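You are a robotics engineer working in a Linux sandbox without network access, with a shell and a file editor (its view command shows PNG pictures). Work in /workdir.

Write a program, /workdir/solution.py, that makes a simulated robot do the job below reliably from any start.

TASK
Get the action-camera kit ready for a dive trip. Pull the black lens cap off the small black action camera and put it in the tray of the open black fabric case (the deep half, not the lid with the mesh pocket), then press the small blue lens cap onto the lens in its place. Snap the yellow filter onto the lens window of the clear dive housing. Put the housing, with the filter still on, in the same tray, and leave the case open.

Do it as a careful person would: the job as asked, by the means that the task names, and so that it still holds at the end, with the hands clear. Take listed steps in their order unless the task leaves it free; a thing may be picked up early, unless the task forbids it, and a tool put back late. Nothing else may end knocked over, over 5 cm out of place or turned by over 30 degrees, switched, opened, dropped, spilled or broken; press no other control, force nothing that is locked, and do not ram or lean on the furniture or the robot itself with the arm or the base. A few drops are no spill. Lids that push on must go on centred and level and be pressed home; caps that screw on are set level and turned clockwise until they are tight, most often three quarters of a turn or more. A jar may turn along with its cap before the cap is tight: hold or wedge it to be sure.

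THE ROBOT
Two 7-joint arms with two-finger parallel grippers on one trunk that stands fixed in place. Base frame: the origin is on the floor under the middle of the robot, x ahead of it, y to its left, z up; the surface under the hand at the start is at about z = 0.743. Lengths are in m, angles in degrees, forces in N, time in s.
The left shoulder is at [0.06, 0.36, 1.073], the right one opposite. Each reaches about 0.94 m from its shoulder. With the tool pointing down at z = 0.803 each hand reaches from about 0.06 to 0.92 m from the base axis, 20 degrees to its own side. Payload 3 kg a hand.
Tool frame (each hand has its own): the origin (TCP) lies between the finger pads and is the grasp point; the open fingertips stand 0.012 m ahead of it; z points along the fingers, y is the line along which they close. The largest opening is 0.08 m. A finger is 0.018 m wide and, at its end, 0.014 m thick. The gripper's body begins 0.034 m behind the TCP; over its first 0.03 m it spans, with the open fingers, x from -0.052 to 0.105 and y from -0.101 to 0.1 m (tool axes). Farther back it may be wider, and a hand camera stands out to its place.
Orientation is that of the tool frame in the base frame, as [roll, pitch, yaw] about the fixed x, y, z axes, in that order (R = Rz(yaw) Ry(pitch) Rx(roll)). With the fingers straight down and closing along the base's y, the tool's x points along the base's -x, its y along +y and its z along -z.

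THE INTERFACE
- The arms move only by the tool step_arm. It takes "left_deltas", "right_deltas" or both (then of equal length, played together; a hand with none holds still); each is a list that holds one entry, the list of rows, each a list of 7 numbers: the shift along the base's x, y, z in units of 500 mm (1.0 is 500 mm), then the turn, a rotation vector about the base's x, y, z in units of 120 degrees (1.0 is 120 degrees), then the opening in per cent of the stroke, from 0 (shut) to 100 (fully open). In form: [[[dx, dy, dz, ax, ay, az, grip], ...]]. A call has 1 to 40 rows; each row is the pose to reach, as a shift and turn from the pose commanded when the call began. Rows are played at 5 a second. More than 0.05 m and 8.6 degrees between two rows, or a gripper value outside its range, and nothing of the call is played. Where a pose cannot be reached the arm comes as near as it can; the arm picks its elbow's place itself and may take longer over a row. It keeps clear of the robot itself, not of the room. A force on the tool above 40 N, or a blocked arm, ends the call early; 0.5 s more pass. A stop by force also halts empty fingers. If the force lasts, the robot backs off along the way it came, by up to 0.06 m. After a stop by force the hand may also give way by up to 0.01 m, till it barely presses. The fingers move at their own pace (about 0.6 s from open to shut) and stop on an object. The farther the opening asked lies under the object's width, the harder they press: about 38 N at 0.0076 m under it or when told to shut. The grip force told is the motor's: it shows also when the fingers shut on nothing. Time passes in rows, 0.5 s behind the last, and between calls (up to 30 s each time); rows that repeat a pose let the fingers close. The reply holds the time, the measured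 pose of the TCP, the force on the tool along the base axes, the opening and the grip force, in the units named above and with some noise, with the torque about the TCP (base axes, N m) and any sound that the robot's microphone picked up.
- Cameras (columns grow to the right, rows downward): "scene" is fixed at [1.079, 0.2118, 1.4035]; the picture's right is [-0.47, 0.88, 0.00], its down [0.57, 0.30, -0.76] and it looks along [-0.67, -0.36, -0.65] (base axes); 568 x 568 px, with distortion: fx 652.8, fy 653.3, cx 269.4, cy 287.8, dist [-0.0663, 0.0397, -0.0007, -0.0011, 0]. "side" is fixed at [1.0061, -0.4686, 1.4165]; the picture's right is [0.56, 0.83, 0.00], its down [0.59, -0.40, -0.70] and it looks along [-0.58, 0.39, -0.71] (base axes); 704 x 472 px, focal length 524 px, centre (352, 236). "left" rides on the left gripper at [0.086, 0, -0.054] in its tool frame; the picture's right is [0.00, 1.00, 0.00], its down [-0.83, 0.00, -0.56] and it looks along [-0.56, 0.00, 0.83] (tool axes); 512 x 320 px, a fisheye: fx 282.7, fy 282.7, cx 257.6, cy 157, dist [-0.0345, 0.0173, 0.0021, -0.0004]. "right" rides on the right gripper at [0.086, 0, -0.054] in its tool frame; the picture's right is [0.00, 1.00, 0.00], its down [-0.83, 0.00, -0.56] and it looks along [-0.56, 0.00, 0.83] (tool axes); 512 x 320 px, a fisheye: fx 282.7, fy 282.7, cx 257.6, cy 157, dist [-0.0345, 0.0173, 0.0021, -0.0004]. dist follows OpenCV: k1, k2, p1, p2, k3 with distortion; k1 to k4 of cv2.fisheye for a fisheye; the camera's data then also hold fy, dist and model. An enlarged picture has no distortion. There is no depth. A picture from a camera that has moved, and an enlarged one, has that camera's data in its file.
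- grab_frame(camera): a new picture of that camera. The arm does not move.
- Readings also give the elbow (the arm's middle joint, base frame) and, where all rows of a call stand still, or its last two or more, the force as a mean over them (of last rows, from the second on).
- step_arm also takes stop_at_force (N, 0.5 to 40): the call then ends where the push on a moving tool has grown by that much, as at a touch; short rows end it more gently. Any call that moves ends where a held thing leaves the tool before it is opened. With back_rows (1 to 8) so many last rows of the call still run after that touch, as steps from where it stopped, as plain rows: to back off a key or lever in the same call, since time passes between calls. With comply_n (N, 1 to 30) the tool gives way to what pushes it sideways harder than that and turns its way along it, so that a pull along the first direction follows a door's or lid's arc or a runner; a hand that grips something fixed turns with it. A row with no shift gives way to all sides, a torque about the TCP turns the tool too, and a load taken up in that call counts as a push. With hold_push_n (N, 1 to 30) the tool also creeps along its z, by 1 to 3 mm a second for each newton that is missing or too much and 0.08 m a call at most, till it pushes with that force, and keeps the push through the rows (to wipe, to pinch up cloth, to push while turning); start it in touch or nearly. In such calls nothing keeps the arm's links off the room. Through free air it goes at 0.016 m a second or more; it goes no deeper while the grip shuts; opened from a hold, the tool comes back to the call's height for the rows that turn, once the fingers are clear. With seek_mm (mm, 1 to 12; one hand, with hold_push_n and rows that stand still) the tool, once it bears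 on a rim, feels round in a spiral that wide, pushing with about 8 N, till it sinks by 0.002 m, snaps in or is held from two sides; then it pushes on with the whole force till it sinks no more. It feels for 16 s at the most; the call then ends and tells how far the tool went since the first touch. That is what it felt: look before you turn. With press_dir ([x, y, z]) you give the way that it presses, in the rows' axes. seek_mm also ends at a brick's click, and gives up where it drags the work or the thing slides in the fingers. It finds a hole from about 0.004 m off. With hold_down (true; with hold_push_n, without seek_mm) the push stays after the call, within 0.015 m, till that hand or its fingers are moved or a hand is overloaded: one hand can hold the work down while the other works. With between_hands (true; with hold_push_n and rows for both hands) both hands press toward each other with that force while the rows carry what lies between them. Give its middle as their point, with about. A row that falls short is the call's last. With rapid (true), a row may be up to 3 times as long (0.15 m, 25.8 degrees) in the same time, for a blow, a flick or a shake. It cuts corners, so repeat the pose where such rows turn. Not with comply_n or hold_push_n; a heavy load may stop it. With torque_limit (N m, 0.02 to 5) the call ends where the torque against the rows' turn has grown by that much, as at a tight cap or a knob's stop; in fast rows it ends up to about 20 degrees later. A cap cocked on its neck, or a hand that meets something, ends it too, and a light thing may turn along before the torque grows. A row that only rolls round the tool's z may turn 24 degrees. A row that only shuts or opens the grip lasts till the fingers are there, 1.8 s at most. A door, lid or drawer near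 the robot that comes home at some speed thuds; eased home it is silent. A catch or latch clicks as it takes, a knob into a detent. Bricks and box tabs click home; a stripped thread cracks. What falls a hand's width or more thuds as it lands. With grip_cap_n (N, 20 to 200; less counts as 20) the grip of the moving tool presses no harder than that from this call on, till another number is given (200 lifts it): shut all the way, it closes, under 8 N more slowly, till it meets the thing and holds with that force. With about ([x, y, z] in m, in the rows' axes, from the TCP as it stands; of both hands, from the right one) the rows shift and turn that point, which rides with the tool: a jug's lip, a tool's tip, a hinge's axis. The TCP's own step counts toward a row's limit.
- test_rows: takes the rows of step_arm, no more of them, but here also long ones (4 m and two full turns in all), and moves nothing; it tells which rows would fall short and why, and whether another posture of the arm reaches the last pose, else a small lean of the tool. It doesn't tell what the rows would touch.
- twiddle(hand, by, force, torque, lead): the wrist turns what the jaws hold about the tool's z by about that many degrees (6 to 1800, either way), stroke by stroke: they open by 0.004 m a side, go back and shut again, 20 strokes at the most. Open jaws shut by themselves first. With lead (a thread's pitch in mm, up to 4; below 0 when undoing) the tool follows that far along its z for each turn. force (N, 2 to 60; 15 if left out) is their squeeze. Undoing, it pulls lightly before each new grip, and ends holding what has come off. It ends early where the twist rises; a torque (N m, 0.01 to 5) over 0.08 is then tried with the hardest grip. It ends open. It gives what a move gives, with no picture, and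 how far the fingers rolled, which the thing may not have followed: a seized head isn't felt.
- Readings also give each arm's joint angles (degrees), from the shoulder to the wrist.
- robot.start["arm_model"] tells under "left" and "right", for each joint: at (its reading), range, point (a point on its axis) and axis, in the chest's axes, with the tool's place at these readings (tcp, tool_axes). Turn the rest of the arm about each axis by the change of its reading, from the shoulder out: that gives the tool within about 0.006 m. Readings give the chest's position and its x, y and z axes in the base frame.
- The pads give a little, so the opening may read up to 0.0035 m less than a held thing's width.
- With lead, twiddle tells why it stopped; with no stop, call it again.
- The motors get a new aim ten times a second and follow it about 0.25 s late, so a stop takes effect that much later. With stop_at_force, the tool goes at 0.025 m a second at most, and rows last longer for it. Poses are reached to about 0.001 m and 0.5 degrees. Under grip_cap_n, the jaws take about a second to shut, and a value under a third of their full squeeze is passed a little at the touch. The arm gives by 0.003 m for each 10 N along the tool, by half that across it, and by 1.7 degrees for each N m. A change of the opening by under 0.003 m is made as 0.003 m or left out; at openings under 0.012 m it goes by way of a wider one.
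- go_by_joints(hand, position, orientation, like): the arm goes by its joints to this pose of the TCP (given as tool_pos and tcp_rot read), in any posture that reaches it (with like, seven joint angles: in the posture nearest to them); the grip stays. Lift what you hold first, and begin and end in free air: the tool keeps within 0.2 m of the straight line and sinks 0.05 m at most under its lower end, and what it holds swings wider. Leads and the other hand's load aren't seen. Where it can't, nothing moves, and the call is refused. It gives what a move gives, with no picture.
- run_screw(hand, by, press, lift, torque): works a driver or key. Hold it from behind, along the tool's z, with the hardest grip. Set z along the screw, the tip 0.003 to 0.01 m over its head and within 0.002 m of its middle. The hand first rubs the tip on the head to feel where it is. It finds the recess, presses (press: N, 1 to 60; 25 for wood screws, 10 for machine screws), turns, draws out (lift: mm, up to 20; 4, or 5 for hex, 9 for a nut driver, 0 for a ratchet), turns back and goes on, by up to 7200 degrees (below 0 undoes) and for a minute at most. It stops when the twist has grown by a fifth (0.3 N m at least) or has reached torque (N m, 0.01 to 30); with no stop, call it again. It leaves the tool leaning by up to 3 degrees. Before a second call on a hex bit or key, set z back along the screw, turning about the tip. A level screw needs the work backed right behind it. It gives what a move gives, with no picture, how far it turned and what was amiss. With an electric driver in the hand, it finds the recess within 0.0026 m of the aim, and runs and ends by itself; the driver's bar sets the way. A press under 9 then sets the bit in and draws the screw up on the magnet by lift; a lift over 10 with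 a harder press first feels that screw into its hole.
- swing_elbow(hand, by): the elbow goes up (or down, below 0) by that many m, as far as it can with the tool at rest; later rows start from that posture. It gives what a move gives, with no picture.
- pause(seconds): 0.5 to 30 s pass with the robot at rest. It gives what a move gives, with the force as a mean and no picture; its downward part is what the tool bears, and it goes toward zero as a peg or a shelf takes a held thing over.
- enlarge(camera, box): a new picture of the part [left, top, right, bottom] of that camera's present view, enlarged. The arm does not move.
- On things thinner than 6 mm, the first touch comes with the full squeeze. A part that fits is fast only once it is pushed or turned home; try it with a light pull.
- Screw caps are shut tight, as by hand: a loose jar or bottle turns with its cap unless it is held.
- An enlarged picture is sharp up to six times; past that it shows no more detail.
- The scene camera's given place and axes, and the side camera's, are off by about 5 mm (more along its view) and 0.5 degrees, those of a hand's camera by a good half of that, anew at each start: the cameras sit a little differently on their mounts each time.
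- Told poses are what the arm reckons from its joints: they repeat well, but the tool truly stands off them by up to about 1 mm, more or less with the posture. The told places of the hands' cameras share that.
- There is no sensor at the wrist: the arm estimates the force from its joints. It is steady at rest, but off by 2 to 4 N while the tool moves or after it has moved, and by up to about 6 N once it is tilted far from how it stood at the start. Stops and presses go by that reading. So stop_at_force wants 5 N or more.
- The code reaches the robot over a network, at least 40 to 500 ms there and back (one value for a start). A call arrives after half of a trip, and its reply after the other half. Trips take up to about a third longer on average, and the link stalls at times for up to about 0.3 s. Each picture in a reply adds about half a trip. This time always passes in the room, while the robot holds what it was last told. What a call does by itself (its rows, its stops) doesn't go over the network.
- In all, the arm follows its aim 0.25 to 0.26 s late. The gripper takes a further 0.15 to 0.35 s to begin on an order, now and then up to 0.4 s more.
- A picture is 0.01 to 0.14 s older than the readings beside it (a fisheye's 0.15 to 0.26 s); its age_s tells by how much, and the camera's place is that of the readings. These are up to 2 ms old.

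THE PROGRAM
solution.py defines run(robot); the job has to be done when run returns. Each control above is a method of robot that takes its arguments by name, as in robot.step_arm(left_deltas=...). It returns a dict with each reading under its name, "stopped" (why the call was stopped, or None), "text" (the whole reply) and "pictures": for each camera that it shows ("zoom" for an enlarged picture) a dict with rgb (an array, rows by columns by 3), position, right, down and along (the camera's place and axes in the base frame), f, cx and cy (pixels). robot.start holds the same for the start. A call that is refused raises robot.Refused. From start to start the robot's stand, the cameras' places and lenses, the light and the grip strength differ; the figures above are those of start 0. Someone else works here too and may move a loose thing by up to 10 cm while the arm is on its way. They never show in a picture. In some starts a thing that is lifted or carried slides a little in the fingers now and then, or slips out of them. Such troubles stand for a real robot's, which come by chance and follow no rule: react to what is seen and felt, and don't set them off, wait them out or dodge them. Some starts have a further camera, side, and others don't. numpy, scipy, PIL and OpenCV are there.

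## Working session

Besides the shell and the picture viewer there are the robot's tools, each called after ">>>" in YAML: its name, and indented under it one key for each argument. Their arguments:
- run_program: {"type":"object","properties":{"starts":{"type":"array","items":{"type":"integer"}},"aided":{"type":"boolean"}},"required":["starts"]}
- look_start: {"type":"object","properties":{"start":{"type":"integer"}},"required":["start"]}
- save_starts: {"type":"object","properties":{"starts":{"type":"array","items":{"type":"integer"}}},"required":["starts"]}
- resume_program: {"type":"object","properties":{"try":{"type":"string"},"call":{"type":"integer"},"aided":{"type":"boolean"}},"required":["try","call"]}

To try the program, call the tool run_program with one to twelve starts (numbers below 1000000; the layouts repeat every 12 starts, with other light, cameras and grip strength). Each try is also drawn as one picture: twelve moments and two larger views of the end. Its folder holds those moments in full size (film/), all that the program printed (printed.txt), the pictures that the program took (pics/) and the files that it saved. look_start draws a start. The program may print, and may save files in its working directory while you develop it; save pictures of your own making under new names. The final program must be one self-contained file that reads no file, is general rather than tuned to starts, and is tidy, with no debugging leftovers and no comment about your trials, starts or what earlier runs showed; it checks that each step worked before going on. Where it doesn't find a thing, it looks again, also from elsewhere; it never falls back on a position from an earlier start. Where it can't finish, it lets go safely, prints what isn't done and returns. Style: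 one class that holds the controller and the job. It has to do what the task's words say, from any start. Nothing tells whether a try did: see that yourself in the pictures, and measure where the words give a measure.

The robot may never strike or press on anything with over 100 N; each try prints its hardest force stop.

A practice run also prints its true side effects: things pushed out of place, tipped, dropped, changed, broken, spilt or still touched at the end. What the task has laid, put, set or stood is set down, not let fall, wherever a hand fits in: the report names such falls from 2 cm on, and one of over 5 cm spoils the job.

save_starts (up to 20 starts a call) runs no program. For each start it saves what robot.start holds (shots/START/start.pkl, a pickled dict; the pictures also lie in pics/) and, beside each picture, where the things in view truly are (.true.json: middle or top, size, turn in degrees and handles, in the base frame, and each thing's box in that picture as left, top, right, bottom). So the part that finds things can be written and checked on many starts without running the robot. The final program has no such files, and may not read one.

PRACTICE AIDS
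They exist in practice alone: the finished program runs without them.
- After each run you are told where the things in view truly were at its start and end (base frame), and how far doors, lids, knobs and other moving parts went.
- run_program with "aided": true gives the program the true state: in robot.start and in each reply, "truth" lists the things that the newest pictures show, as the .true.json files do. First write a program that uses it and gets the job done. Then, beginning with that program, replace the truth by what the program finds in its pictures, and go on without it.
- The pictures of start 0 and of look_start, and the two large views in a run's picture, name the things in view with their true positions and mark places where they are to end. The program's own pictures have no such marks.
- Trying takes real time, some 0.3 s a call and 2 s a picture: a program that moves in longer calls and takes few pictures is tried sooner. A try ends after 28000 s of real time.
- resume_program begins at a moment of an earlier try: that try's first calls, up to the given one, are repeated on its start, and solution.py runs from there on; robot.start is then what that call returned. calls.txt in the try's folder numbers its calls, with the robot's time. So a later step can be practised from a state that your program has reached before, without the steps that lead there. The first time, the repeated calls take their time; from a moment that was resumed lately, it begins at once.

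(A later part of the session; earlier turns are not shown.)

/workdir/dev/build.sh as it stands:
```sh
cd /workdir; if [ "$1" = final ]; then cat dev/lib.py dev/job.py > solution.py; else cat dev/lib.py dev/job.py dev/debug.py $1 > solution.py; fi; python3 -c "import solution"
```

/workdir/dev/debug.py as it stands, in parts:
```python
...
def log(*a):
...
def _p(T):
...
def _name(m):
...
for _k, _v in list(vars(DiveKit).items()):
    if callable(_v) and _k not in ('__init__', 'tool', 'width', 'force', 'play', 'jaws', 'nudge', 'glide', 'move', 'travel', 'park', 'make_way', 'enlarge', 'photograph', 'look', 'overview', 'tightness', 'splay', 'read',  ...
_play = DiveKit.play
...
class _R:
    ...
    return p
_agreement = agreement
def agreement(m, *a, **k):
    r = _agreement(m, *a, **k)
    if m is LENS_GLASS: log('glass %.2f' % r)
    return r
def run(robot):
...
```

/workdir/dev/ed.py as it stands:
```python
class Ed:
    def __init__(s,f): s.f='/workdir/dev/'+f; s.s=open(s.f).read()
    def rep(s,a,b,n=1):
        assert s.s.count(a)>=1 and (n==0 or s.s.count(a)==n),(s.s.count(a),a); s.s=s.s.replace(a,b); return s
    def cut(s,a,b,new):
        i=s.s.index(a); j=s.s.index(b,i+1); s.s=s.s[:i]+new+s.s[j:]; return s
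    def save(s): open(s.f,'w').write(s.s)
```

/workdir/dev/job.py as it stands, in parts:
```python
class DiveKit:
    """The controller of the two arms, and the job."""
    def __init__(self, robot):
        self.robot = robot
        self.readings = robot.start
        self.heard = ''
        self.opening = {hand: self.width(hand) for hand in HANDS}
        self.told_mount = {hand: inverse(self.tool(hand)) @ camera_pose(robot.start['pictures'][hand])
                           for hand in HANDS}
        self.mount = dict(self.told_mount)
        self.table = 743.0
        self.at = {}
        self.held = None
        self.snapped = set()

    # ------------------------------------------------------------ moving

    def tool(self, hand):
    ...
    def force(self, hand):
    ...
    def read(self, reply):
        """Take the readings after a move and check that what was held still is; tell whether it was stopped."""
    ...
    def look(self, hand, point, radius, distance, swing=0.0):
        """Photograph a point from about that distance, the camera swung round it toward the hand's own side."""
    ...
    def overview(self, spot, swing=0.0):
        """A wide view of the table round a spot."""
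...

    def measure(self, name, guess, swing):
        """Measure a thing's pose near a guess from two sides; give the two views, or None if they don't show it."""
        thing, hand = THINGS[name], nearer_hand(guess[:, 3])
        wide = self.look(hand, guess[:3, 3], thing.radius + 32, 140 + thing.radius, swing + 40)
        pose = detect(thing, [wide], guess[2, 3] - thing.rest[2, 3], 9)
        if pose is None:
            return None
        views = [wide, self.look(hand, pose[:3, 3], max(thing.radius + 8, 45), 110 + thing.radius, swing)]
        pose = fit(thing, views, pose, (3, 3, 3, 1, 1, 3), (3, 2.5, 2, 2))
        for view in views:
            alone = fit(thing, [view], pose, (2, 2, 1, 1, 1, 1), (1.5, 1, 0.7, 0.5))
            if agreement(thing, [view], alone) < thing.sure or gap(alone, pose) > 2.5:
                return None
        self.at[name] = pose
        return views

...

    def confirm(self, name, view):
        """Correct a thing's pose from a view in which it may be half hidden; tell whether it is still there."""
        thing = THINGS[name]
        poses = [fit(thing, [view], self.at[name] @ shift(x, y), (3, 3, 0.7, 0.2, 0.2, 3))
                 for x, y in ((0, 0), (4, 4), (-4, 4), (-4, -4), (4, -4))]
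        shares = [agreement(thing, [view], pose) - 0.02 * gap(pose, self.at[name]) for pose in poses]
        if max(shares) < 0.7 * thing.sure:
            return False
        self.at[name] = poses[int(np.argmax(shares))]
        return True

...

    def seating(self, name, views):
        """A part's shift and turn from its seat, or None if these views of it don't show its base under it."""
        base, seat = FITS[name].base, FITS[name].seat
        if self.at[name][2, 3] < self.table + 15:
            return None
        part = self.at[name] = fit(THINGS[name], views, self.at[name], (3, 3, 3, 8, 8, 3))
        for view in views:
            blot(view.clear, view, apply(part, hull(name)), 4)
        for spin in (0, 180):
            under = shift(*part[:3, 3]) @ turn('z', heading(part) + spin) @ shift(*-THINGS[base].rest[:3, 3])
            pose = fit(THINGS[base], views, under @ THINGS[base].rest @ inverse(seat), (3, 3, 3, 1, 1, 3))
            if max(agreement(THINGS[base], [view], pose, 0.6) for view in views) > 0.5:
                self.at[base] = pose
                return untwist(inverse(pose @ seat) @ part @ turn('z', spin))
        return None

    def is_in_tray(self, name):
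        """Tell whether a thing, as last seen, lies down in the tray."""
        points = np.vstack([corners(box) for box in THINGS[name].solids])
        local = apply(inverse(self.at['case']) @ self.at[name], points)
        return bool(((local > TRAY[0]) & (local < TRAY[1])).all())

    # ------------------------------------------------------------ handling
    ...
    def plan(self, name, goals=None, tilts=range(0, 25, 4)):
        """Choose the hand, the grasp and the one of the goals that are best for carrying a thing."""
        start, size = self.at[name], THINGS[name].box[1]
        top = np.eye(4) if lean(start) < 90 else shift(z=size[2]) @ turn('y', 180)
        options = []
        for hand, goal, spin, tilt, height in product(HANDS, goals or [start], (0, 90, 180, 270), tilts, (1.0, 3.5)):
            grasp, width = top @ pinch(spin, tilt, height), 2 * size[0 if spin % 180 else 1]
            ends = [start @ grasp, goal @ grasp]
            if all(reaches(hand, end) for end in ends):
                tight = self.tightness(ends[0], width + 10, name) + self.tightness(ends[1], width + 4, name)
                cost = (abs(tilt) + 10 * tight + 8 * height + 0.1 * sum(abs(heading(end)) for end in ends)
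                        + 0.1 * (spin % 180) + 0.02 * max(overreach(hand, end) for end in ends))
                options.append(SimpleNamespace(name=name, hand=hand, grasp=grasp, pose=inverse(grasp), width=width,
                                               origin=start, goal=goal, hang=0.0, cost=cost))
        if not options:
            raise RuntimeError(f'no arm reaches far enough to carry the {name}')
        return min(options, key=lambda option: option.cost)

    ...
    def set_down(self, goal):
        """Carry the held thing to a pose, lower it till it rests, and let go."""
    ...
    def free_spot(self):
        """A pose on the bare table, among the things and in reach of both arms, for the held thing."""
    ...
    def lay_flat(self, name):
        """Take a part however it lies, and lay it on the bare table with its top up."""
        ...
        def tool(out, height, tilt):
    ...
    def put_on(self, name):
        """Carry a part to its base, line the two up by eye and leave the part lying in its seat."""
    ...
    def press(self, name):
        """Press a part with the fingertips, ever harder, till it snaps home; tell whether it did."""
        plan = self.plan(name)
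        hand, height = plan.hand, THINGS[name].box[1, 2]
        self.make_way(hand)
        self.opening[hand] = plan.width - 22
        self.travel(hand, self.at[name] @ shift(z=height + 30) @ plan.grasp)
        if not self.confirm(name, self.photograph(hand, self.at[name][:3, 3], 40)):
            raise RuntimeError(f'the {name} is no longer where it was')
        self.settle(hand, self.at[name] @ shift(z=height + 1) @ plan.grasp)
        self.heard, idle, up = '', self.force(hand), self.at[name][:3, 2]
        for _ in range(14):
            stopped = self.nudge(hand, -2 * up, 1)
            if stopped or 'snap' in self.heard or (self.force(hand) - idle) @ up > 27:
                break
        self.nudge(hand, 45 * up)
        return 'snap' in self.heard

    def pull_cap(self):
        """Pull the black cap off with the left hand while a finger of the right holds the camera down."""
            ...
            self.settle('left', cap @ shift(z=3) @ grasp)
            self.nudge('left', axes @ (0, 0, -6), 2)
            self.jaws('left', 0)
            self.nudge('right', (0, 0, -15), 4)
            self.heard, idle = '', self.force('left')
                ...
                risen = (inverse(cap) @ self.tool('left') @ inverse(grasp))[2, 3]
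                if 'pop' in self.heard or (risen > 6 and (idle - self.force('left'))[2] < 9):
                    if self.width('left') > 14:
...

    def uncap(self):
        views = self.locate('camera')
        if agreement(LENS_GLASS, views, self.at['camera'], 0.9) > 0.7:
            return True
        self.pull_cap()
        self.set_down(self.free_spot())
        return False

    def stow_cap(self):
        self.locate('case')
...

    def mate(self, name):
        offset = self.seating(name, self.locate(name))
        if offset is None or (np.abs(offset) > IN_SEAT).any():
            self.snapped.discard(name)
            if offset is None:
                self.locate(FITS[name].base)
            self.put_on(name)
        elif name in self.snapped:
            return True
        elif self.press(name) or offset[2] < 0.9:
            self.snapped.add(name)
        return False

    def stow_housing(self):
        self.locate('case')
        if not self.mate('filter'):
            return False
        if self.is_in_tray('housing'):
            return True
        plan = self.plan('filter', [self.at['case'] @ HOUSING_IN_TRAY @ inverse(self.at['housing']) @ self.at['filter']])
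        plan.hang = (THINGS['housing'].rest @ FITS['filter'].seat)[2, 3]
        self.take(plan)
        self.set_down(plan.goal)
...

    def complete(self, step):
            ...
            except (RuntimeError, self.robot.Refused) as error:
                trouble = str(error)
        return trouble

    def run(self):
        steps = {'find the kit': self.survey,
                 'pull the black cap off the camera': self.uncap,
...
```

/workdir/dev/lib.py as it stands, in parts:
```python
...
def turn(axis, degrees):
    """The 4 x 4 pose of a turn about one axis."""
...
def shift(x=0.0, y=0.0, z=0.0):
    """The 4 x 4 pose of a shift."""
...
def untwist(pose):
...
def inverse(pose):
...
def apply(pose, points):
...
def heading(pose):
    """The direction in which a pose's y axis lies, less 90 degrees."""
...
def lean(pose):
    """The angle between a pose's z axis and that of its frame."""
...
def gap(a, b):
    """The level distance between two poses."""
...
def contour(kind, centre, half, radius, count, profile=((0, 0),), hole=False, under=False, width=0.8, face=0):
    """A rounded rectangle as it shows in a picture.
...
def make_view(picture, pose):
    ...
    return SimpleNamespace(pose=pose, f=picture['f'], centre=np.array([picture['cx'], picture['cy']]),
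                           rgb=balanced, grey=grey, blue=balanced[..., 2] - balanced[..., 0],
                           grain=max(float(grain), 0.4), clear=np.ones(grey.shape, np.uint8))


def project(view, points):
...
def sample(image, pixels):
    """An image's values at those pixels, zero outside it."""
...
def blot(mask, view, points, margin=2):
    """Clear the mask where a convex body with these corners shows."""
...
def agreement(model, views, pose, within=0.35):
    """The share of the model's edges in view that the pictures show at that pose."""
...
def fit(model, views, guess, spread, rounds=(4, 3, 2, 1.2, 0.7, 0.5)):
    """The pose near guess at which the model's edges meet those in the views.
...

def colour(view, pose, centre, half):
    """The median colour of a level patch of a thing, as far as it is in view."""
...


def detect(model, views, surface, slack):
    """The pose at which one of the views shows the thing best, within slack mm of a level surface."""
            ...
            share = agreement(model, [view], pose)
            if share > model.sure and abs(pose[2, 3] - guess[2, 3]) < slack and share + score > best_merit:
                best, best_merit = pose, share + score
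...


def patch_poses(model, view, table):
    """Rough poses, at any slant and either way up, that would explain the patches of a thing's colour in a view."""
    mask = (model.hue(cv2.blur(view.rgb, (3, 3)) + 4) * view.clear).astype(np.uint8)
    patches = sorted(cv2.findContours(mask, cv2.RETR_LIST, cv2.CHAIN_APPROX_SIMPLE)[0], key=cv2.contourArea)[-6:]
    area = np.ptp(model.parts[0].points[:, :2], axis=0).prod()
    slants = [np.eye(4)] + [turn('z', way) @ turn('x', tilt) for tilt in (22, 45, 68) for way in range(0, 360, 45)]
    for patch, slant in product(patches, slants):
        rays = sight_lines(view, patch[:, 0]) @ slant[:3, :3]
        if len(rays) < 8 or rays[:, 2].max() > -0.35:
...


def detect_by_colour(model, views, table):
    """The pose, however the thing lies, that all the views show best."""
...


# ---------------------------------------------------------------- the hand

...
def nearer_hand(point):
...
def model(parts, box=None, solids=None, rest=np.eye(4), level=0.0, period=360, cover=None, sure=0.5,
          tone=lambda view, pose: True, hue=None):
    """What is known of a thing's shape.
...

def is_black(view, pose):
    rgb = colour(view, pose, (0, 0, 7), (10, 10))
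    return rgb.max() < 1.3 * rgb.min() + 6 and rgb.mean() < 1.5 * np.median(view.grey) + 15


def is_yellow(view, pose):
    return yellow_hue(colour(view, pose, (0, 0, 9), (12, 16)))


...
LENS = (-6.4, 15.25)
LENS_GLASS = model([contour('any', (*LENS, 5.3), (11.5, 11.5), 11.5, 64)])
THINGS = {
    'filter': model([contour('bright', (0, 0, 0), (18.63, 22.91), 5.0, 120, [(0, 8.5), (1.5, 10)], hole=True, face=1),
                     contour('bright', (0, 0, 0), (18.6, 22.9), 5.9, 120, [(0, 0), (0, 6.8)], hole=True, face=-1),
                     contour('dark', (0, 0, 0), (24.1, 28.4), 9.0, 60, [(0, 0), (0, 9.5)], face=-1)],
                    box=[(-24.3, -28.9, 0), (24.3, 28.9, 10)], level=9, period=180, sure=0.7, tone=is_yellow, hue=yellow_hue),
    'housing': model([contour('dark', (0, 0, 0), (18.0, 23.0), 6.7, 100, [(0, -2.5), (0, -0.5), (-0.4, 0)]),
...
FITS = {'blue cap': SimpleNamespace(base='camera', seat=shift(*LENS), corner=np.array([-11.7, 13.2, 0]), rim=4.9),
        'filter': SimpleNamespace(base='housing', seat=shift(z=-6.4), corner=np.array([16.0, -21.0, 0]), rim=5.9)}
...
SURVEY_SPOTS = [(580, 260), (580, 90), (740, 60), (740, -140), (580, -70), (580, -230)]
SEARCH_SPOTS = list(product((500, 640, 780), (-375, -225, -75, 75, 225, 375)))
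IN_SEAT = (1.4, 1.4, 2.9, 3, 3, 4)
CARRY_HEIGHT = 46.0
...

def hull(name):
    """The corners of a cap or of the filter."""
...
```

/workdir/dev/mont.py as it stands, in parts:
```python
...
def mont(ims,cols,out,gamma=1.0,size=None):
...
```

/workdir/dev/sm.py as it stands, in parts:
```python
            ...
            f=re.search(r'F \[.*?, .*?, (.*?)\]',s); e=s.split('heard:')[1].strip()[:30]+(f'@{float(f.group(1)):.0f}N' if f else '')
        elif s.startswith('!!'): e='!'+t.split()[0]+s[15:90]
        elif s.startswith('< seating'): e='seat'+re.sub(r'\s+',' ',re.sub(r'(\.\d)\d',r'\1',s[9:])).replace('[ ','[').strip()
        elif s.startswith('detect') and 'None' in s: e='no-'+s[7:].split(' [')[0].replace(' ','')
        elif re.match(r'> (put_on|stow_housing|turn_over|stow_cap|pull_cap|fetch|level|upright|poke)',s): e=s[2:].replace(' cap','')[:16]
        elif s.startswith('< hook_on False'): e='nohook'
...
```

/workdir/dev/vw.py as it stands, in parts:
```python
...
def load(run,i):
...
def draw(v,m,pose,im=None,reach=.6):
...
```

View /workdir/dev/out/a.png

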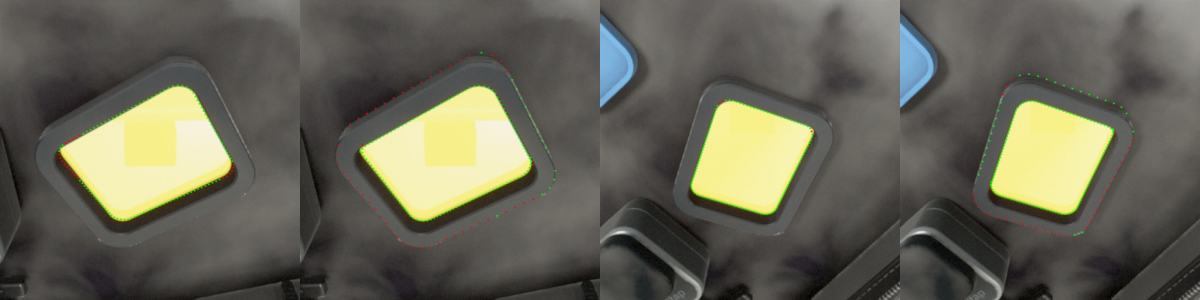

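```bash
cd /workdir/dev; python3 - <<'E'
from ed import Ed
L=Ed('lib.py')
L.rep("""hole=True, face=-1),
                     contour('dark', (0, 0, 0), (24.1, 28.4), 9.0, 60, [(0, 0), (0, 9.5)], face=-1)],""","hole=True, face=-1)],")
L.cut("def detect_by_colour(","# ---------------------------------------------------------------- the hand",'''def best_pose(model, views, guesses, enough):
    """The pose, fitted freely from one of the guesses, that all the views show best, if well enough."""
    poses = [fit(model, views, guess, (5, 5, 8, 20, 20, 10), (5, 4, 3, 2, 1.5, 1)) for guess in guesses]
    poses = sorted(poses, key=lambda pose: -agreement(model, views, pose, 0.8))
    best, best_merit = None, 0.0
    for pose in [pose for pose in poses if lean(pose) < 90][:5] + [pose for pose in poses if lean(pose) > 90][:5]:
        share = support(model, views, pose)
        merit = share + 0.08 * (lean(pose) > 90)
        if share > enough and merit > best_merit and any(model.tone(view, pose) for view in views):
            best, best_merit = pose, merit
    return best


''')
L.rep("""    return rgb.max() < 1.3 * rgb.min() + 6 and rgb.mean() < 1.5 * np.median(view.grey) + 15
""","""    if not (rgb.max() < 1.3 * rgb.min() + 6 and rgb.mean() < 1.5 * np.median(view.grey) + 15):
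        return False
    glass = fit(LENS_GLASS, [view], pose, (2, 2, 2, 0.5, 0.5, 0.1), (3, 2, 1))
    return agreement(LENS_GLASS, [view], glass, 0.6) < 0.6
""")
L.rep("def is_black(view, pose):\n","def is_black(view, pose):\n    \"\"\"Tell whether a cap's top is black and plain, unlike the bare lens, which has its shape.\"\"\"\n")
L.rep("contour('any', (*LENS, 5.3)","contour('any', (0, 0, 7)")
L.rep("def hull(name):",'''def flip(name):
    """The turn that leaves a cap or the filter in its place, but upside down."""
    return shift(z=THINGS[name].box[1, 2]) @ turn('y', 180)


def hull(name):''')
L.rep("IN_SEAT = (1.4, 1.4, 2.9, 3, 3, 4)","IN_SEAT = np.array([1.4, 1.4, 3.0, 3, 3, 4])")
L.save()
J=Ed('job.py')
J.rep("shift(z=size[2]) @ turn('y', 180)","flip(name)")
J.rep("        self.snapped = set()\n","        self.snapped = set()\n        self.swings = [0, 100, -50]\n")
J.cut("    def measure(","    def confirm(",'''    def spot(self, name, view, surface):
        """A thing's rough pose in a view: on a surface at that height, or else wherever it may have fallen."""
        thing = THINGS[name]
        pose = detect(thing, [view], surface, 9)
        if pose is None and thing.hue:
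            return best_pose(thing, [view], patch_poses(thing, view, self.table), thing.sure)
        if pose is None and name == 'black cap':
            return detect(thing, [view], self.table + 30, 12)
        return pose

    def measure(self, name, guess, swing):
        """Measure a thing's pose near a guess from two sides; give the two views, or None if they don't show it."""
        thing, hand = THINGS[name], nearer_hand(guess[:, 3])
        wide = self.look(hand, guess[:3, 3], thing.radius + 32, 140 + thing.radius, swing + 40)
        rough = self.spot(name, wide, guess[2, 3] - thing.rest[2, 3])
        if rough is None:
            return None
        views = [wide, self.look(hand, rough[:3, 3], max(thing.radius + 8, 45), 110 + thing.radius, swing)]
        pose = fit(thing, views, rough, (3, 3, 3, 1, 1, 3), (3, 2.5, 2, 2))
        if thing.hue:
            pose = best_pose(thing, views, [pose, pose @ flip(name)], 0.9)
            if pose is None:
                pose = best_pose(thing, views, [rough, *patch_poses(thing, views[1], self.table)], thing.sure)
        if pose is None or support(thing, views, pose) < thing.sure:
            return None
        self.at[name] = pose
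        return views

    def sightings(self, name):
        """Rough poses of a thing: where it was last known, then whatever a search of the table turns up."""
        last = np.mean(SURVEY_SPOTS, axis=0)
        if name in self.at:
            last = self.at[name][:2, 3]
            yield self.at[name]
        spots = sorted([last, *SEARCH_SPOTS], key=lambda spot: np.linalg.norm(spot - last))
        for spot, swing in product(spots, (0, 70)):
            pose = self.spot(name, self.overview(spot, swing), self.table)
            if pose is not None:
                yield pose

    def locate(self, name):
        """Find a thing and measure its pose; give the two views that show it."""
        for guess in self.sightings(name):
            for swing in self.swings:
                views = self.measure(name, guess, swing)
                if views:
                    return views
        raise LookupError(f'the {name} is not to be seen')

''')
J.cut("    def seating(","    def is_in_tray",'''    def seating(self, name, views):
        """A part's shift and turn from its seat, or None if these views of it don't show its base under it."""
        base, seat, part, fast = FITS[name].base, FITS[name].seat, self.at[name], name in self.snapped
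        if part[2, 3] < self.table + 15:
            return None
        for view in views:
            blot(view.clear, view, apply(part, hull(name)), 4)
        options = []
        for turned in (part, part @ turn('z', 180)):
            level = turn('z', heading(turned)) @ THINGS[base].rest
            level[:3, 3] = part[:3, 3]
            pose = fit(THINGS[base], views, (turned if fast else level) @ inverse(seat), (3, 3, 3, 1, 1, 3))
            options.append((max(agreement(THINGS[base], [view], pose, 0.6) for view in views), pose, turned))
        share, pose, turned = max(options, key=lambda option: option[0])
        if share > (0.3 if fast else 0.5):
            self.at[base] = pose
            return untwist(inverse(pose @ seat) @ turned)
        if fast:
            raise RuntimeError(f'the {base} is not to be seen under the {name}')
        return None

''')
J.cut("    def uncap(self):","    def stow_cap",'''    def uncap(self):
        if 'black cap' not in self.at:
            self.locate('camera')
            self.pull_cap()
            self.set_down(self.free_spot())
        return True

''')
J.cut("    def mate(self","    def stow_housing",'''    def mate(self, name):
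        offset = self.seating(name, self.locate(name))
        misfit = np.inf if offset is None else np.abs(offset / IN_SEAT).max()
        if name in self.snapped and misfit < 2:
            return True
        self.snapped.discard(name)
        if misfit < 1 and (self.press(name) or offset[2] < 1.5):
            self.snapped.add(name)
        elif misfit < 3:
            self.put_on(name)
        elif lean(self.at[name]) > 6 or self.at[name][2, 3] > self.table + 9:
            self.lay_flat(name)
        else:
            self.locate(FITS[name].base)
            self.put_on(name)
        return False

''')
J.rep("@ up > 27:","@ up > 30:")
J.rep("FITS['filter'].seat)[2, 3]\n","FITS['filter'].seat)[2, 3] + lean(self.at['housing'])\n")
J.rep("""                if 'pop' in self.heard or (risen > 6 and (idle - self.force('left'))[2] < 9):""","""                free = risen > 6 and (idle - self.force('left'))[2] < 9 and self.force('right')[2] > 12
                if 'pop' in self.heard or free:""")
J.rep("""                trouble = str(error)
        return trouble""","""                trouble = str(error)
                self.swings.append(self.swings.pop(0))
            except LookupError as error:
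                return str(error)
        return trouble""")
J.save()
Ed('debug.py').rep("    if m is LENS_GLASS: log('glass %.2f' % r)\n","").rep("_agreement = agreement","""_best, _support = best_pose, support
def best_pose(m, views, *a):
    _quiet[0] += 1; p = _best(m, views, *a); log('best', _name(m), [v.id for v in views], _p(p), '' if p is None else 'lean %.0f sup %.2f' % (lean(p), _support(m, views, p))); _quiet[0] -= 1
    return p
def support(m, views, p):
    _quiet[0] += 1; r = _support(m, views, p); _quiet[0] -= 1
    if not _quiet[0]: log('support %.2f' % r)
    return r
_conf = DiveKit.confirm
def conf(self, name, view):
    _quiet[0] += 1; b = self.at[name]; r = _conf(self, name, view); _quiet[0] -= 1
    log('confirm', name, view.id, r, _p(self.at[name]), 'd', untwist(inverse(b) @ self.at[name]).round(1), 'agree %.2f' % agreement(THINGS[name], [view], self.at[name]))
    return r
DiveKit.confirm = conf
_agreement = agreement""").rep("'tightness',","'tightness', 'spot',").save()
E
cat > t14.py <<'E'
from vw import *
import lib,re
m=THINGS['black cap']
orig=lib.agreement
def ag(mm,*a,**k):
    r=orig(mm,*a,**k)
    if mm is LENS_GLASS: G.append(round(r,2))
    return r
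lib.agreement=ag
for run in ('021_start7','021_start8','020_start5','020_start6','019_start3'):
    t=open(f'../runs/{run}/log.txt').read()
    for kind,lv in (('camera',30),('black cap',0)):
        for i in re.findall(r'detect %s \[(\d+)\] \('%kind,t)[:2]:
            v=load(run,i); G=[]; p=detect(m,[v],v.d['table']+lv,12); print(kind[:3],i,p is not None and round(p[2,3]-v.d['table']),G,end=' | ')
    print()
E
python3 t14.py; sh build.sh
```

```text
cam 6 30 [0.25, 0.2, 0.33, 0.19, 0.33] | cam 9 32 [0.22, 0.3, 0.34, 0.7, 0.61, 0.44, 0.41] | bla 13 0 [0.25, 0.17, 0.36, 0.39, 0.33] | bla 19 6 [0.25, 0.25, 0.17, 0.28, 0.3] | 
cam 6 32 [0.28, 0.17, 0.31, 0.31, 0.23] | cam 9 37 [0.2, 0.34, 0.36, 0.64, 0.58, 0.25] | bla 13 -5 [0.23, 0.27, 0.11, 0.36, 0.08] | bla 19 2 [0.22, 0.2, 0.36, 0.2, 0.31] | 
cam 6 29 [0.28, 0.25, 0.28, 0.28, 0.34] | cam 9 35 [0.19, 0.25, 0.27, 0.31, 0.66, 0.56] | bla 13 -5 [0.14, 0.22, 0.36, 0.28, 0.27] | bla 19 2 [0.2, 0.14, 0.11, 0.31, 0.17] | 
cam 6 27 [0.19, 0.19, 0.34, 0.33, 0.27] | cam 9 22 [0.2, 0.39, 0.28, 0.55, 0.28] | bla 13 0 [0.19, 0.19, 0.34, 0.3, 0.44] | bla 19 5 [0.2, 0.12, 0.19, 0.16, 0.09] | 
cam 6 32 [0.3, 0.2, 0.3, 0.2, 0.27] | cam 9 33 [0.23, 0.75, 0.92, 0.22, 0.47, 0.44, 0.42] | bla 13 3 [0.25, 0.23, 0.38, 0.44, 0.33] | bla 19 7 [0.31, 0.2, 0.27, 0.22, 0.3] | 
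```

```bash
cd /workdir/dev; cat > t14.py <<'E'
from vw import *
import lib,re
m=THINGS['black cap']
orig=lib.agreement
def ag(mm,*a,**k):
    r=orig(mm,*a,**k)
    if mm is LENS_GLASS: G.append(round(r,2))
    return r
lib.agreement=ag; ims=[]
for run in ('021_start7','021_start8','020_start5','020_start6','019_start3'):
    t=open(f'../runs/{run}/log.txt').read()
    for kind,lv in (('camera',30),('black cap',0)):
        for i in re.findall(r'detect %s \[(\d+)\] \('%kind,t)[:2]:
            v=load(run,i); w=load(run,int(i)+1); G=[]; p=detect(m,[v],v.d['table']+lv,12)
            p=fit(m,[v,w],p,(3,3,3,1,1,3),(3,2.5,2,2)); G=[]; [m.tone(x,p) for x in (v,w)]
            print(kind[:3],i,'%.0f'%gap(p,v.d['at']['camera']@shift(*LENS)),'%.2f'%support(m,[v,w],p),G,end=' | ')
            if i=='9': ims.append(draw(w,m,p))
    print()
mont(ims,5,'out/a.png',1,240)
E
python3 t14.py
```

```text
cam 6 1 0.86 [0.2, 0.23] | cam 9 32 0.57 [0.23, 0.27] | bla 13 212 0.88 [0.14, 0.2] | bla 19 115 0.93 [0.27, 0.31] | 
cam 6 1 0.80 [0.27, 0.2] | cam 9 32 0.56 [0.22, 0.22] | bla 13 84 0.76 [0.25, 0.11] | bla 19 117 0.83 [0.25, 0.28] | 
cam 6 1 0.84 [0.25, 0.2] | cam 9 35 0.37 [0.16, 0.38] | bla 13 94 0.73 [0.19, 0.25] | bla 19 116 0.71 [0.12, 0.27] | 
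cam 6 1 0.84 [0.14, 0.06] | cam 9 4 0.64 [0.47] | bla 13 202 0.85 [0.14, 0.19] | bla 19 115 0.91 [0.12, 0.2] | 
cam 6 1 0.82 [0.19, 0.19] | cam 9 32 0.52 [0.23, 0.3] | bla 13 211 0.87 [0.27, 0.27] | bla 19 116 0.95 [0.23, 0.23] | 
```

View /workdir/dev/out/a.png

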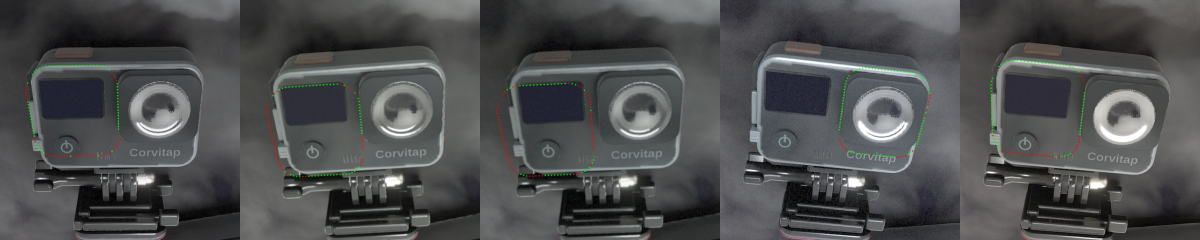

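```bash
cd /workdir/dev; python3 - <<'E'
from ed import Ed
L=Ed('lib.py')
L.cut("def colour(","def detect(",'''def patch(view, pose, centre, half):
    """The colours on a grid over a level patch of a thing, not a number where it is out of view."""
    x, y = np.meshgrid(np.linspace(-1, 1, 13) * half[0], np.linspace(-1, 1, 13) * half[1])
    pixels = project(view, apply(pose, np.dstack([x, y, 0 * x]) + centre))
    return np.where(sample(view.clear, pixels)[..., None] > 0, sample(view.rgb, pixels) + 4, np.nan)


def colour(view, pose, centre, half):
    """The median colour of such a patch, as far as it is in view."""
    colours = patch(view, pose, centre, half)
    seen = colours[np.isfinite(colours[..., 0])]
    return np.median(seen, axis=0) if len(seen) > 16 else np.full(3, np.nan)


''')
L.rep("rgb=balanced, grey","rgb=cv2.blur(balanced, (3, 3)), grey").rep("model.hue(cv2.blur(view.rgb, (3, 3)) + 4)","model.hue(view.rgb + 4)")
L.rep("patches = sorted","blobs = sorted").rep("for patch, slant in product(patches, slants)","for blob, slant in product(blobs, slants)").rep("patch[:, 0]","blob[:, 0]").rep("def patch_poses","def blob_poses").rep("the patches of a","the blobs of a")
L.cut("def is_black(","def is_yellow",'''def is_black(view, pose):
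    """Tell whether a cap's top is black and plain, unlike the bare lens, which has its shape."""
    rgb, grey = colour(view, pose, (0, 0, 7), (9, 9)), patch(view, pose, (0, 0, 7), (9, 9)).mean(axis=2)
    roughness = np.percentile(np.abs(np.r_[np.diff(grey, 2), np.diff(grey.T, 2)]), 95)
    DBG.append(round(roughness / (0.1 * rgb.mean() + 4 * view.grain), 1))
    return (rgb.max() < 1.3 * rgb.min() + 6 and rgb.mean() < 1.5 * np.median(view.grey) + 15
            and roughness < LIM[0] * (0.1 * rgb.mean() + 4 * view.grain))
DBG=[];LIM=[99]

''')
L.cut("LENS_GLASS =","THINGS = {","")
L.save(); Ed('job.py').rep('patch_poses','blob_poses',2).save()
E
cat > t14.py <<'E'
from vw import *
import lib,re
m=THINGS['black cap']
for run in ('021_start7','021_start8','020_start5','020_start6','019_start3'):
    t=open(f'../runs/{run}/log.txt').read()
    for kind,lv in (('camera',30),('black cap',0)):
        for i in re.findall(r'detect %s \[(\d+)\] \('%kind,t)[:2]:
            v=load(run,i); w=load(run,int(i)+1); p=detect(m,[v],v.d['table']+lv,12)
            if p is None: print(kind[:3],i,None,end=' | '); continue
            p=fit(m,[v,w],p,(3,3,3,1,1,3),(3,2.5,2,2)); DBG.clear(); [m.tone(x,p) for x in (v,w)]
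            print(kind[:3],i,'%.2f'%support(m,[v,w],p),*DBG,end=' | ')
    print()
E
python3 t14.py
```

```text
cam 6 0.86 0.6 0.6 | cam 9 0.57 3.7 2.3 | bla 13 0.88 0.6 0.6 | bla 19 0.93 0.7 0.6 | 
cam 6 0.80 0.6 0.7 | cam 9 0.56 3.7 5.1 | bla 13 0.76 0.7 0.7 | bla 19 0.83 0.6 2.4 | 
cam 6 0.84 0.6 0.6 | cam 9 0.37 3.4 5.2 | bla 13 0.73 0.5 0.7 | bla 19 0.71 0.6 4.5 | 
cam 6 0.84 0.5 0.6 | cam 9 0.64 7.7 6.1 | bla 13 0.85 0.5 0.6 | bla 19 0.91 0.6 0.6 | 
cam 6 0.82 0.6 0.7 | cam 9 0.69 12.0 5.9 | bla 13 0.87 0.7 0.7 | bla 19 0.95 0.7 0.6 | 
```

```bash
cd /workdir/dev; python3 - <<'E'
from ed import Ed
L=Ed('lib.py')
L.cut("    DBG.append","def is_yellow",'''    return (rgb.max() < 1.3 * rgb.min() + 6 and rgb.mean() < 1.5 * np.median(view.grey) + 15
            and roughness < 0.15 * rgb.mean() + 6 * view.grain)


''')
L.rep("""            if share > model.sure and abs(pose[2, 3] - guess[2, 3]) < slack and share + score > best_merit:""","""            if (share > model.sure and share + score > best_merit and abs(pose[2, 3] - guess[2, 3]) < slack
                    and model.tone(view, pose)):""").save()
E
cat > drop.py <<'E'
# dev only: lets go of things at random moments of a carry, to exercise the recovery
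_rng = [None]; _dropped = {}
def _step(s, **o):
    k = s.k; h = k.held
    if _rng[0] is None: _rng[0] = np.random.default_rng(int(abs(s.r.start['left_tool_pos'][0]) * 1e4) + SEED)
    key = h and h.name + ('+' if h.hang else '')
    if h and h.hand + '_deltas' in o and _dropped.get(key, 0) < DROPS.get(key, 0) and lean(k.tool(h.hand)) > 140 and k.tool(h.hand)[2, 3] < k.table + 110:
        rows = o[h.hand + '_deltas'][0]; last = np.zeros(3)
        for i, row in enumerate(rows):
            d = np.array(row[:3]) * 500 - last; last = np.array(row[:3]) * 500
            if last[2] < 60 and _rng[0].random() < np.linalg.norm(d * [1, 1, .4]) / 130 + .004:
                for r in rows[i:]: r[6] = (h.width + 4) / .8
                if len(rows) < 38: rows += [rows[-1]] * 2
                k.opening[h.hand] = h.width + 4; _dropped[key] = _dropped.get(key, 0) + 1; log('NOTE drop', key); break
    return s.r.step_arm(**o)
_R.step_arm = _step
SEED = 0; DROPS = {'black cap': 1, 'blue cap': 2, 'filter': 2, 'filter+': 1}
E
sh build.sh dev/drop.py
```

```text
(no output)
```

>>> run_program:
  starts: [9,10,11]
  aided: true

```text
start 9: the program ran to its end; ended at 691 s after 373 calls; force stops 0; side effects: spare cap tipped; spare cap is still touched; picture: runs/025_start9/film.png
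truly, at the start (base frame, m): action camera middle [0.616, -0.244, 0.767], turned -97.0 degrees; clear dive housing middle [0.6, -0.044, 0.772], turned -94.0 degrees; black storage case tray top [0.75, -0.17, 0.755], turned -84.0 degrees; yellow dive filter middle [0.609, 0.097, 0.755], turned -94.0 degrees; camera power button middle [0.623, -0.266, 0.778], slid to -0.0 (shut 0.0, open 0.001); camera battery door middle [0.611, -0.278, 0.764], turned to 0.2 degrees (shut 0.0, open 90.0); housing latch middle [0.611, -0.002, 0.763], turned to -0.0 degrees (shut 0.0, open 80.0); thumb screw middle [0.697, -0.418, 0.757], turned -64.0 degrees; camera record button middle [0.59, -0.258, 0.762], slid to -0.0 (shut 0.0, open 0.001); housing record button middle [0.641, -0.03, 0.766], slid to -0.0 (shut 0.0, open 0.003); black lens cap middle [0.609, -0.228, 0.781], turned -97.0 degrees; mount thumb screw middle [0.648, -0.272, 0.766], turned to 0.0 degrees (shut 0.0, open 180.0); housing thumb screw middle [0.571, -0.027, 0.766], turned to 0.0 degrees (shut 0.0, open 180.0); tilting camera mount middle [0.648, -0.249, 0.766], turned -97.0 degrees; housing buckle middle [0.558, -0.051, 0.766], turned to 0.0 degrees (shut 0.0, open -50.0); mount buckle middle [0.663, -0.252, 0.767], turned to 0.0 degrees (shut 0.0, open 50.0)
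truly, at the end (base frame, m): action camera middle [0.616, -0.244, 0.767], turned -97.0 degrees; clear dive housing middle [0.6, -0.044, 0.772], turned -94.0 degrees; black storage case tray top [0.75, -0.17, 0.755], turned -84.0 degrees; blue lens cap middle [0.536, -0.5, 0.967], turned -90.0 degrees; thumb screw middle [0.697, -0.418, 0.757], turned -64.0 degrees; parcel scale tare button middle [0.743, 0.482, 0.769], slid to -0.0 (shut 0.0, open 0.002); camera battery middle [0.75, -0.545, 0.755], turned -119.0 degrees; camera battery door middle [0.612, -0.278, 0.764], turned to 0.2 degrees (shut 0.0, open 90.0); camera power button middle [0.623, -0.266, 0.778], slid to -0.0 (shut 0.0, open 0.001); camera record button middle [0.59, -0.258, 0.762], slid to -0.0 (shut 0.0, open 0.001); mount thumb screw middle [0.648, -0.271, 0.766], turned to 0.0 degrees (shut 0.0, open 180.0); camera battery middle [0.784, -0.482, 0.755], turned -80.0 degrees; magenta dive filter middle [0.74, -0.666, 0.755], turned -86.0 degrees; tilting camera mount middle [0.648, -0.248, 0.766], turned -97.0 degrees; mount buckle middle [0.663, -0.251, 0.767], turned to 0.1 degrees (shut 0.0, open 50.0); fitted adhesive base middle [0.67, -0.25, 0.768], turned -100.0 degrees
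truly, parts that move: camera power button slides from 0 (shut) to 1 (open) mm: -0 at the start, -0 to -0 on the way, -0 at the end; camera battery door turns from 0 (shut) to 90 (open) degrees: 0.2 at the start, 0.2 to 0.2 on the way, 0.2 at the end; housing latch turns from 0 (shut) to 80 (open) degrees: -0 at the start, -0 to -0 on the way, -0 at the end; camera record button slides from 0 (shut) to 1 (open) mm: -0 at the start, -0 to -0 on the way, -0 at the end; housing record button slides from 0 (shut) to 3 (open) mm: -0 at the start, -0 to -0 on the way, -0 at the end; mount thumb screw turns from 0 (shut) to 180 (open) degrees: 0 at the start, 0 to 0 on the way, 0 at the end; housing thumb screw turns from 0 (shut) to 180 (open) degrees: 0 at the start, 0 to 0 on the way, 0 at the end; housing buckle turns from 0 (shut) to -50 (open) degrees: 0 at the start, 0 to 0 on the way, 0 at the end
Not done: press the blue cap onto the lens; snap the filter onto the housing; put the housing in the tray (the blue cap is not to be seen).

start 10: the program ran to its end; ended at 636 s after 334 calls; force stops 0; side effects: none; picture: runs/025_start10/film.png
truly, at the start (base frame, m): action camera middle [0.639, -0.112, 0.755], turned -86.0 degrees; clear dive housing middle [0.584, 0.081, 0.76], turned -83.0 degrees; black storage case tray top [0.756, -0.013, 0.743], turned -73.0 degrees; yellow dive filter middle [0.565, 0.22, 0.743], turned -83.0 degrees; housing thumb screw middle [0.552, 0.092, 0.754], turned to 0.0 degrees (shut 0.0, open 180.0); housing latch middle [0.587, 0.124, 0.751], turned to -0.0 degrees (shut 0.0, open 80.0); housing buckle middle [0.545, 0.066, 0.754], turned to 0.0 degrees (shut 0.0, open -50.0); black lens cap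 middle [0.63, -0.098, 0.769], turned -86.0 degrees; camera power button middle [0.65, -0.133, 0.765], slid to -0.0 (shut 0.0, open 0.001); camera battery door middle [0.641, -0.147, 0.752], turned to 0.2 degrees (shut 0.0, open 90.0); housing back door middle [0.592, 0.082, 0.74], turned to -0.0 degrees (shut 0.0, open 150.0); mount thumb screw middle [0.676, -0.133, 0.754], turned to 0.0 degrees (shut 0.0, open 180.0); tilting camera mount middle [0.672, -0.11, 0.754], turned -86.0 degrees; blue lens cap middle [0.514, -0.028, 0.741], turned -83.0 degrees; mount buckle middle [0.687, -0.111, 0.755], turned to 0.0 degrees (shut 0.0, open 50.0); fitted adhesive base middle [0.693, -0.109, 0.756], turned -89.0 degrees
truly, at the end (base frame, m): action camera middle [0.643, -0.114, 0.755], turned -86.0 degrees; clear dive housing middle [0.757, 0.009, 0.766], turned -73.0 degrees; black storage case tray top [0.761, -0.017, 0.743], turned -73.0 degrees; parcel scale tare button middle [0.621, 0.625, 0.757], slid to -0.0 (shut 0.0, open 0.002); blue storage case lid middle [0.765, 0.43, 0.797], turned to -0.0 degrees (shut 0.0, open 180.0); blue storage case middle [0.764, 0.43, 0.756], turned -87.0 degrees; parcel scale middle [0.699, 0.69, 0.747], turned -83.0 degrees; magenta dive filter middle [0.844, -0.501, 0.743], turned -75.0 degrees; camera battery middle [0.83, -0.381, 0.743], turned -108.0 degrees; thumb screw middle [0.752, -0.266, 0.745], turned -53.0 degrees; camera battery door middle [0.644, -0.148, 0.752], turned to 0.2 degrees (shut 0.0, open 90.0); camera battery middle [0.851, -0.313, 0.743], turned -69.0 degrees; camera power button middle [0.653, -0.134, 0.765], slid to -0.0 (shut 0.0, open 0.001); camera record button middle [0.62, -0.133, 0.75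], slid to -0.0 (shut 0.0, open 0.001); mount thumb screw middle [0.679, -0.135, 0.754], turned to 0.0 degrees (shut 0.0, open 180.0)
truly, parts that move: housing thumb screw turns from 0 (shut) to 180 (open) degrees: 0 at the start, 0 to 0 on the way, 0 at the end; housing latch turns from 0 (shut) to 80 (open) degrees: -0 at the start, -0 to -0 on the way, 0 at the end; housing buckle turns from 0 (shut) to -50 (open) degrees: 0 at the start, 0 to 0 on the way, 0 at the end; camera power button slides from 0 (shut) to 1 (open) mm: -0 at the start, -0 to -0 on the way, -0 at the end; camera battery door turns from 0 (shut) to 90 (open) degrees: 0.2 at the start, 0.2 to 0.2 on the way, 0.2 at the end; housing back door turns from 0 (shut) to 150 (open) degrees: -0 at the start, -0 to 0.1 on the way, -0 at the end; mount thumb screw turns from 0 (shut) to 180 (open) degrees: 0 at the start, 0 to 0 on the way, 0 at the end; mount buckle turns from 0 (shut) to 50 (open) degrees: 0 at the start, 0 to 0.1 on the way, 0.1 at the end

start 11: the program ran to its end; ended at 680 s after 363 calls; force stops 0; side effects: none; picture: runs/025_start11/film.png
truly, at the start (base frame, m): action camera middle [0.698, -0.086, 0.764], turned -87.0 degrees; clear dive housing middle [0.646, 0.108, 0.769], turned -84.0 degrees; black storage case tray top [0.817, 0.011, 0.752], turned -74.0 degrees; yellow dive filter middle [0.629, 0.247, 0.751], turned -84.0 degrees; housing thumb screw middle [0.614, 0.119, 0.762], turned to 0.0 degrees (shut 0.0, open 180.0); housing latch middle [0.649, 0.151, 0.76], turned to -0.0 degrees (shut 0.0, open 80.0); camera power button middle [0.709, -0.107, 0.774], slid to -0.0 (shut 0.0, open 0.001); black lens cap middle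 [0.689, -0.071, 0.777], turned -87.0 degrees; housing buckle middle [0.606, 0.093, 0.762], turned to 0.0 degrees (shut 0.0, open -50.0); camera battery door middle [0.7, -0.121, 0.76], turned to 0.2 degrees (shut 0.0, open 90.0); camera record button middle [0.675, -0.105, 0.759], slid to -0.0 (shut 0.0, open 0.001); housing record button middle [0.684, 0.129, 0.762], slid to -0.0 (shut 0.0, open 0.003); mount thumb screw middle [0.735, -0.107, 0.763], turned to 0.0 degrees (shut 0.0, open 180.0); housing back door middle [0.654, 0.109, 0.748], turned to -0.0 degrees (shut 0.0, open 150.0); tilting camera mount middle [0.731, -0.085, 0.763], turned -87.0 degrees; mount buckle middle [0.746, -0.085, 0.764], turned to 0.0 degrees (shut 0.0, open 50.0)
truly, at the end (base frame, m): action camera middle [0.704, -0.092, 0.764], turned -86.0 degrees; clear dive housing middle [0.816, 0.039, 0.774], turned -74.0 degrees; black storage case tray top [0.817, 0.011, 0.752], turned -74.0 degrees; parcel scale tare button middle [0.69, 0.651, 0.765], slid to -0.0 (shut 0.0, open 0.002); blue storage case lid middle [0.831, 0.454, 0.806], turned to -0.0 degrees (shut 0.0, open 180.0); blue storage case middle [0.831, 0.454, 0.764], turned -88.0 degrees; parcel scale middle [0.77, 0.715, 0.755], turned -84.0 degrees; magenta dive filter middle [0.898, -0.478, 0.751], turned -76.0 degrees; camera battery middle [0.885, -0.357, 0.752], turned -109.0 degrees; thumb screw middle [0.809, -0.242, 0.753], turned -54.0 degrees
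truly, parts that move: housing thumb screw turns from 0 (shut) to 180 (open) degrees: 0 at the start, 0 to 0 on the way, 0 at the end; housing latch turns from 0 (shut) to 80 (open) degrees: -0 at the start, -0 to -0 on the way, -0 at the end; camera power button slides from 0 (shut) to 1 (open) mm: -0 at the start, -0 to -0 on the way, -0 at the end; housing buckle turns from 0 (shut) to -50 (open) degrees: 0 at the start, 0 to 0 on the way, 0 at the end; camera battery door turns from 0 (shut) to 90 (open) degrees: 0.2 at the start, 0.2 to 0.2 on the way, 0.2 at the end; camera record button slides from 0 (shut) to 1 (open) mm: -0 at the start, -0 to -0 on the way, -0 at the end; housing record button slides from 0 (shut) to 3 (open) mm: -0 at the start, -0 to -0 on the way, -0 at the end; mount thumb screw turns from 0 (shut) to 180 (open) degrees: 0 at the start, 0 to 0 on the way, 0 at the end
```

```bash
cd /workdir && sed -i "s/turn_over|/turn_over|lay_flat|/; s/e='!'+t.split()\[0\]+s\[15:90\]/e='!'+t.split()[0]+s[15:90].replace(' out of the fingers','').replace(' the ',' ')/" dev/sm.py && python3 dev/sm.py 025 1300
```

```text
start9 #373 t691 pull_cap;pop@-1N;NOTE drop black cap;!#54 black cap slipped;stow_cap;no-blackcap*6;stow_cap;put_on blue;NOTE drop blue cap;!#129 blue cap slipped;no-bluecap;seat[2.5 0.2 4.0 -2.1 13.4 -3.5];lay_flat blue;NOTE drop blue cap;!#149 blue cap slipped;lay_flat blue;turn_over;!#179 blue cap slipped;no-bluecap*27;!#256 left hand does not get to where it is needed;!#261 left hand does not get to where it is needed;no-bluecap*44;!#370the blue cap is not to be seen
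start10 #334 t636 pull_cap;pop@-2N;NOTE drop black cap;!#49 black cap slipped;stow_cap*2;put_on blue;NOTE drop blue cap;!#116 blue cap slipped;no-bluecap;lay_flat blue;put_on blue;seat[-0.0 0.0 1.9 0.1 1.2 -0.3 ];snap@9N;seat[-0.3 0.2 0.5 0.0 1.2 -0.0];put_on filter;NOTE drop filter;!#211 filter slipped;no-filter*3;put_on filter;seat[-0.4 -0.0 2.1 -0.4 0.5 -0.2];snap@18N;seat[-0.3 0.3 1.2 -0.3 0.6 -0.2];stow_housing;seat[-0.3 0.3 0.7 -0.1 0.5 -0.2];NOTE drop filter+;!#283 filter slipped;stow_housing;no-filter*5;seat[0.0 0.1 0.4 -0.2 -0.1 -0.2];stow_housing;seat[0.0 0.1 0.4 -0.0 -0.3 -0.2]
start11 #363 t680 pull_cap;pop@6N;stow_cap;NOTE drop black cap;!#89 black cap slipped;stow_cap;no-blackcap*6;stow_cap;put_on blue;NOTE drop blue cap;!#165 blue cap slipped;no-bluecap*3;put_on blue;NOTE drop blue cap;!#199 blue cap slipped;put_on blue;nohook;seat[-0.6 -0.3 2.6 0.9 1.3 0.3];snap@16N;seat[-0.3 -0.1 0.1 0.5 0.3 0.4];put_on filter;seat[-0.2 -0.2 1.6 -0.3 0.0 0.0];snap@21N;seat[-0.1 0.1 0.5 -0.0 0.0 0.1];stow_housing;seat[-0.0 0.1 0.4 -0.0 -0.0 0.1];NOTE drop filter+;!#328 filter slipped;stow_housing;seat[-0. -0.1 0.2 0.5 0.3 -0.0];stow_housing;seat[0.0 0.0 0.6 -0.3 0.0 0.3 ]
```

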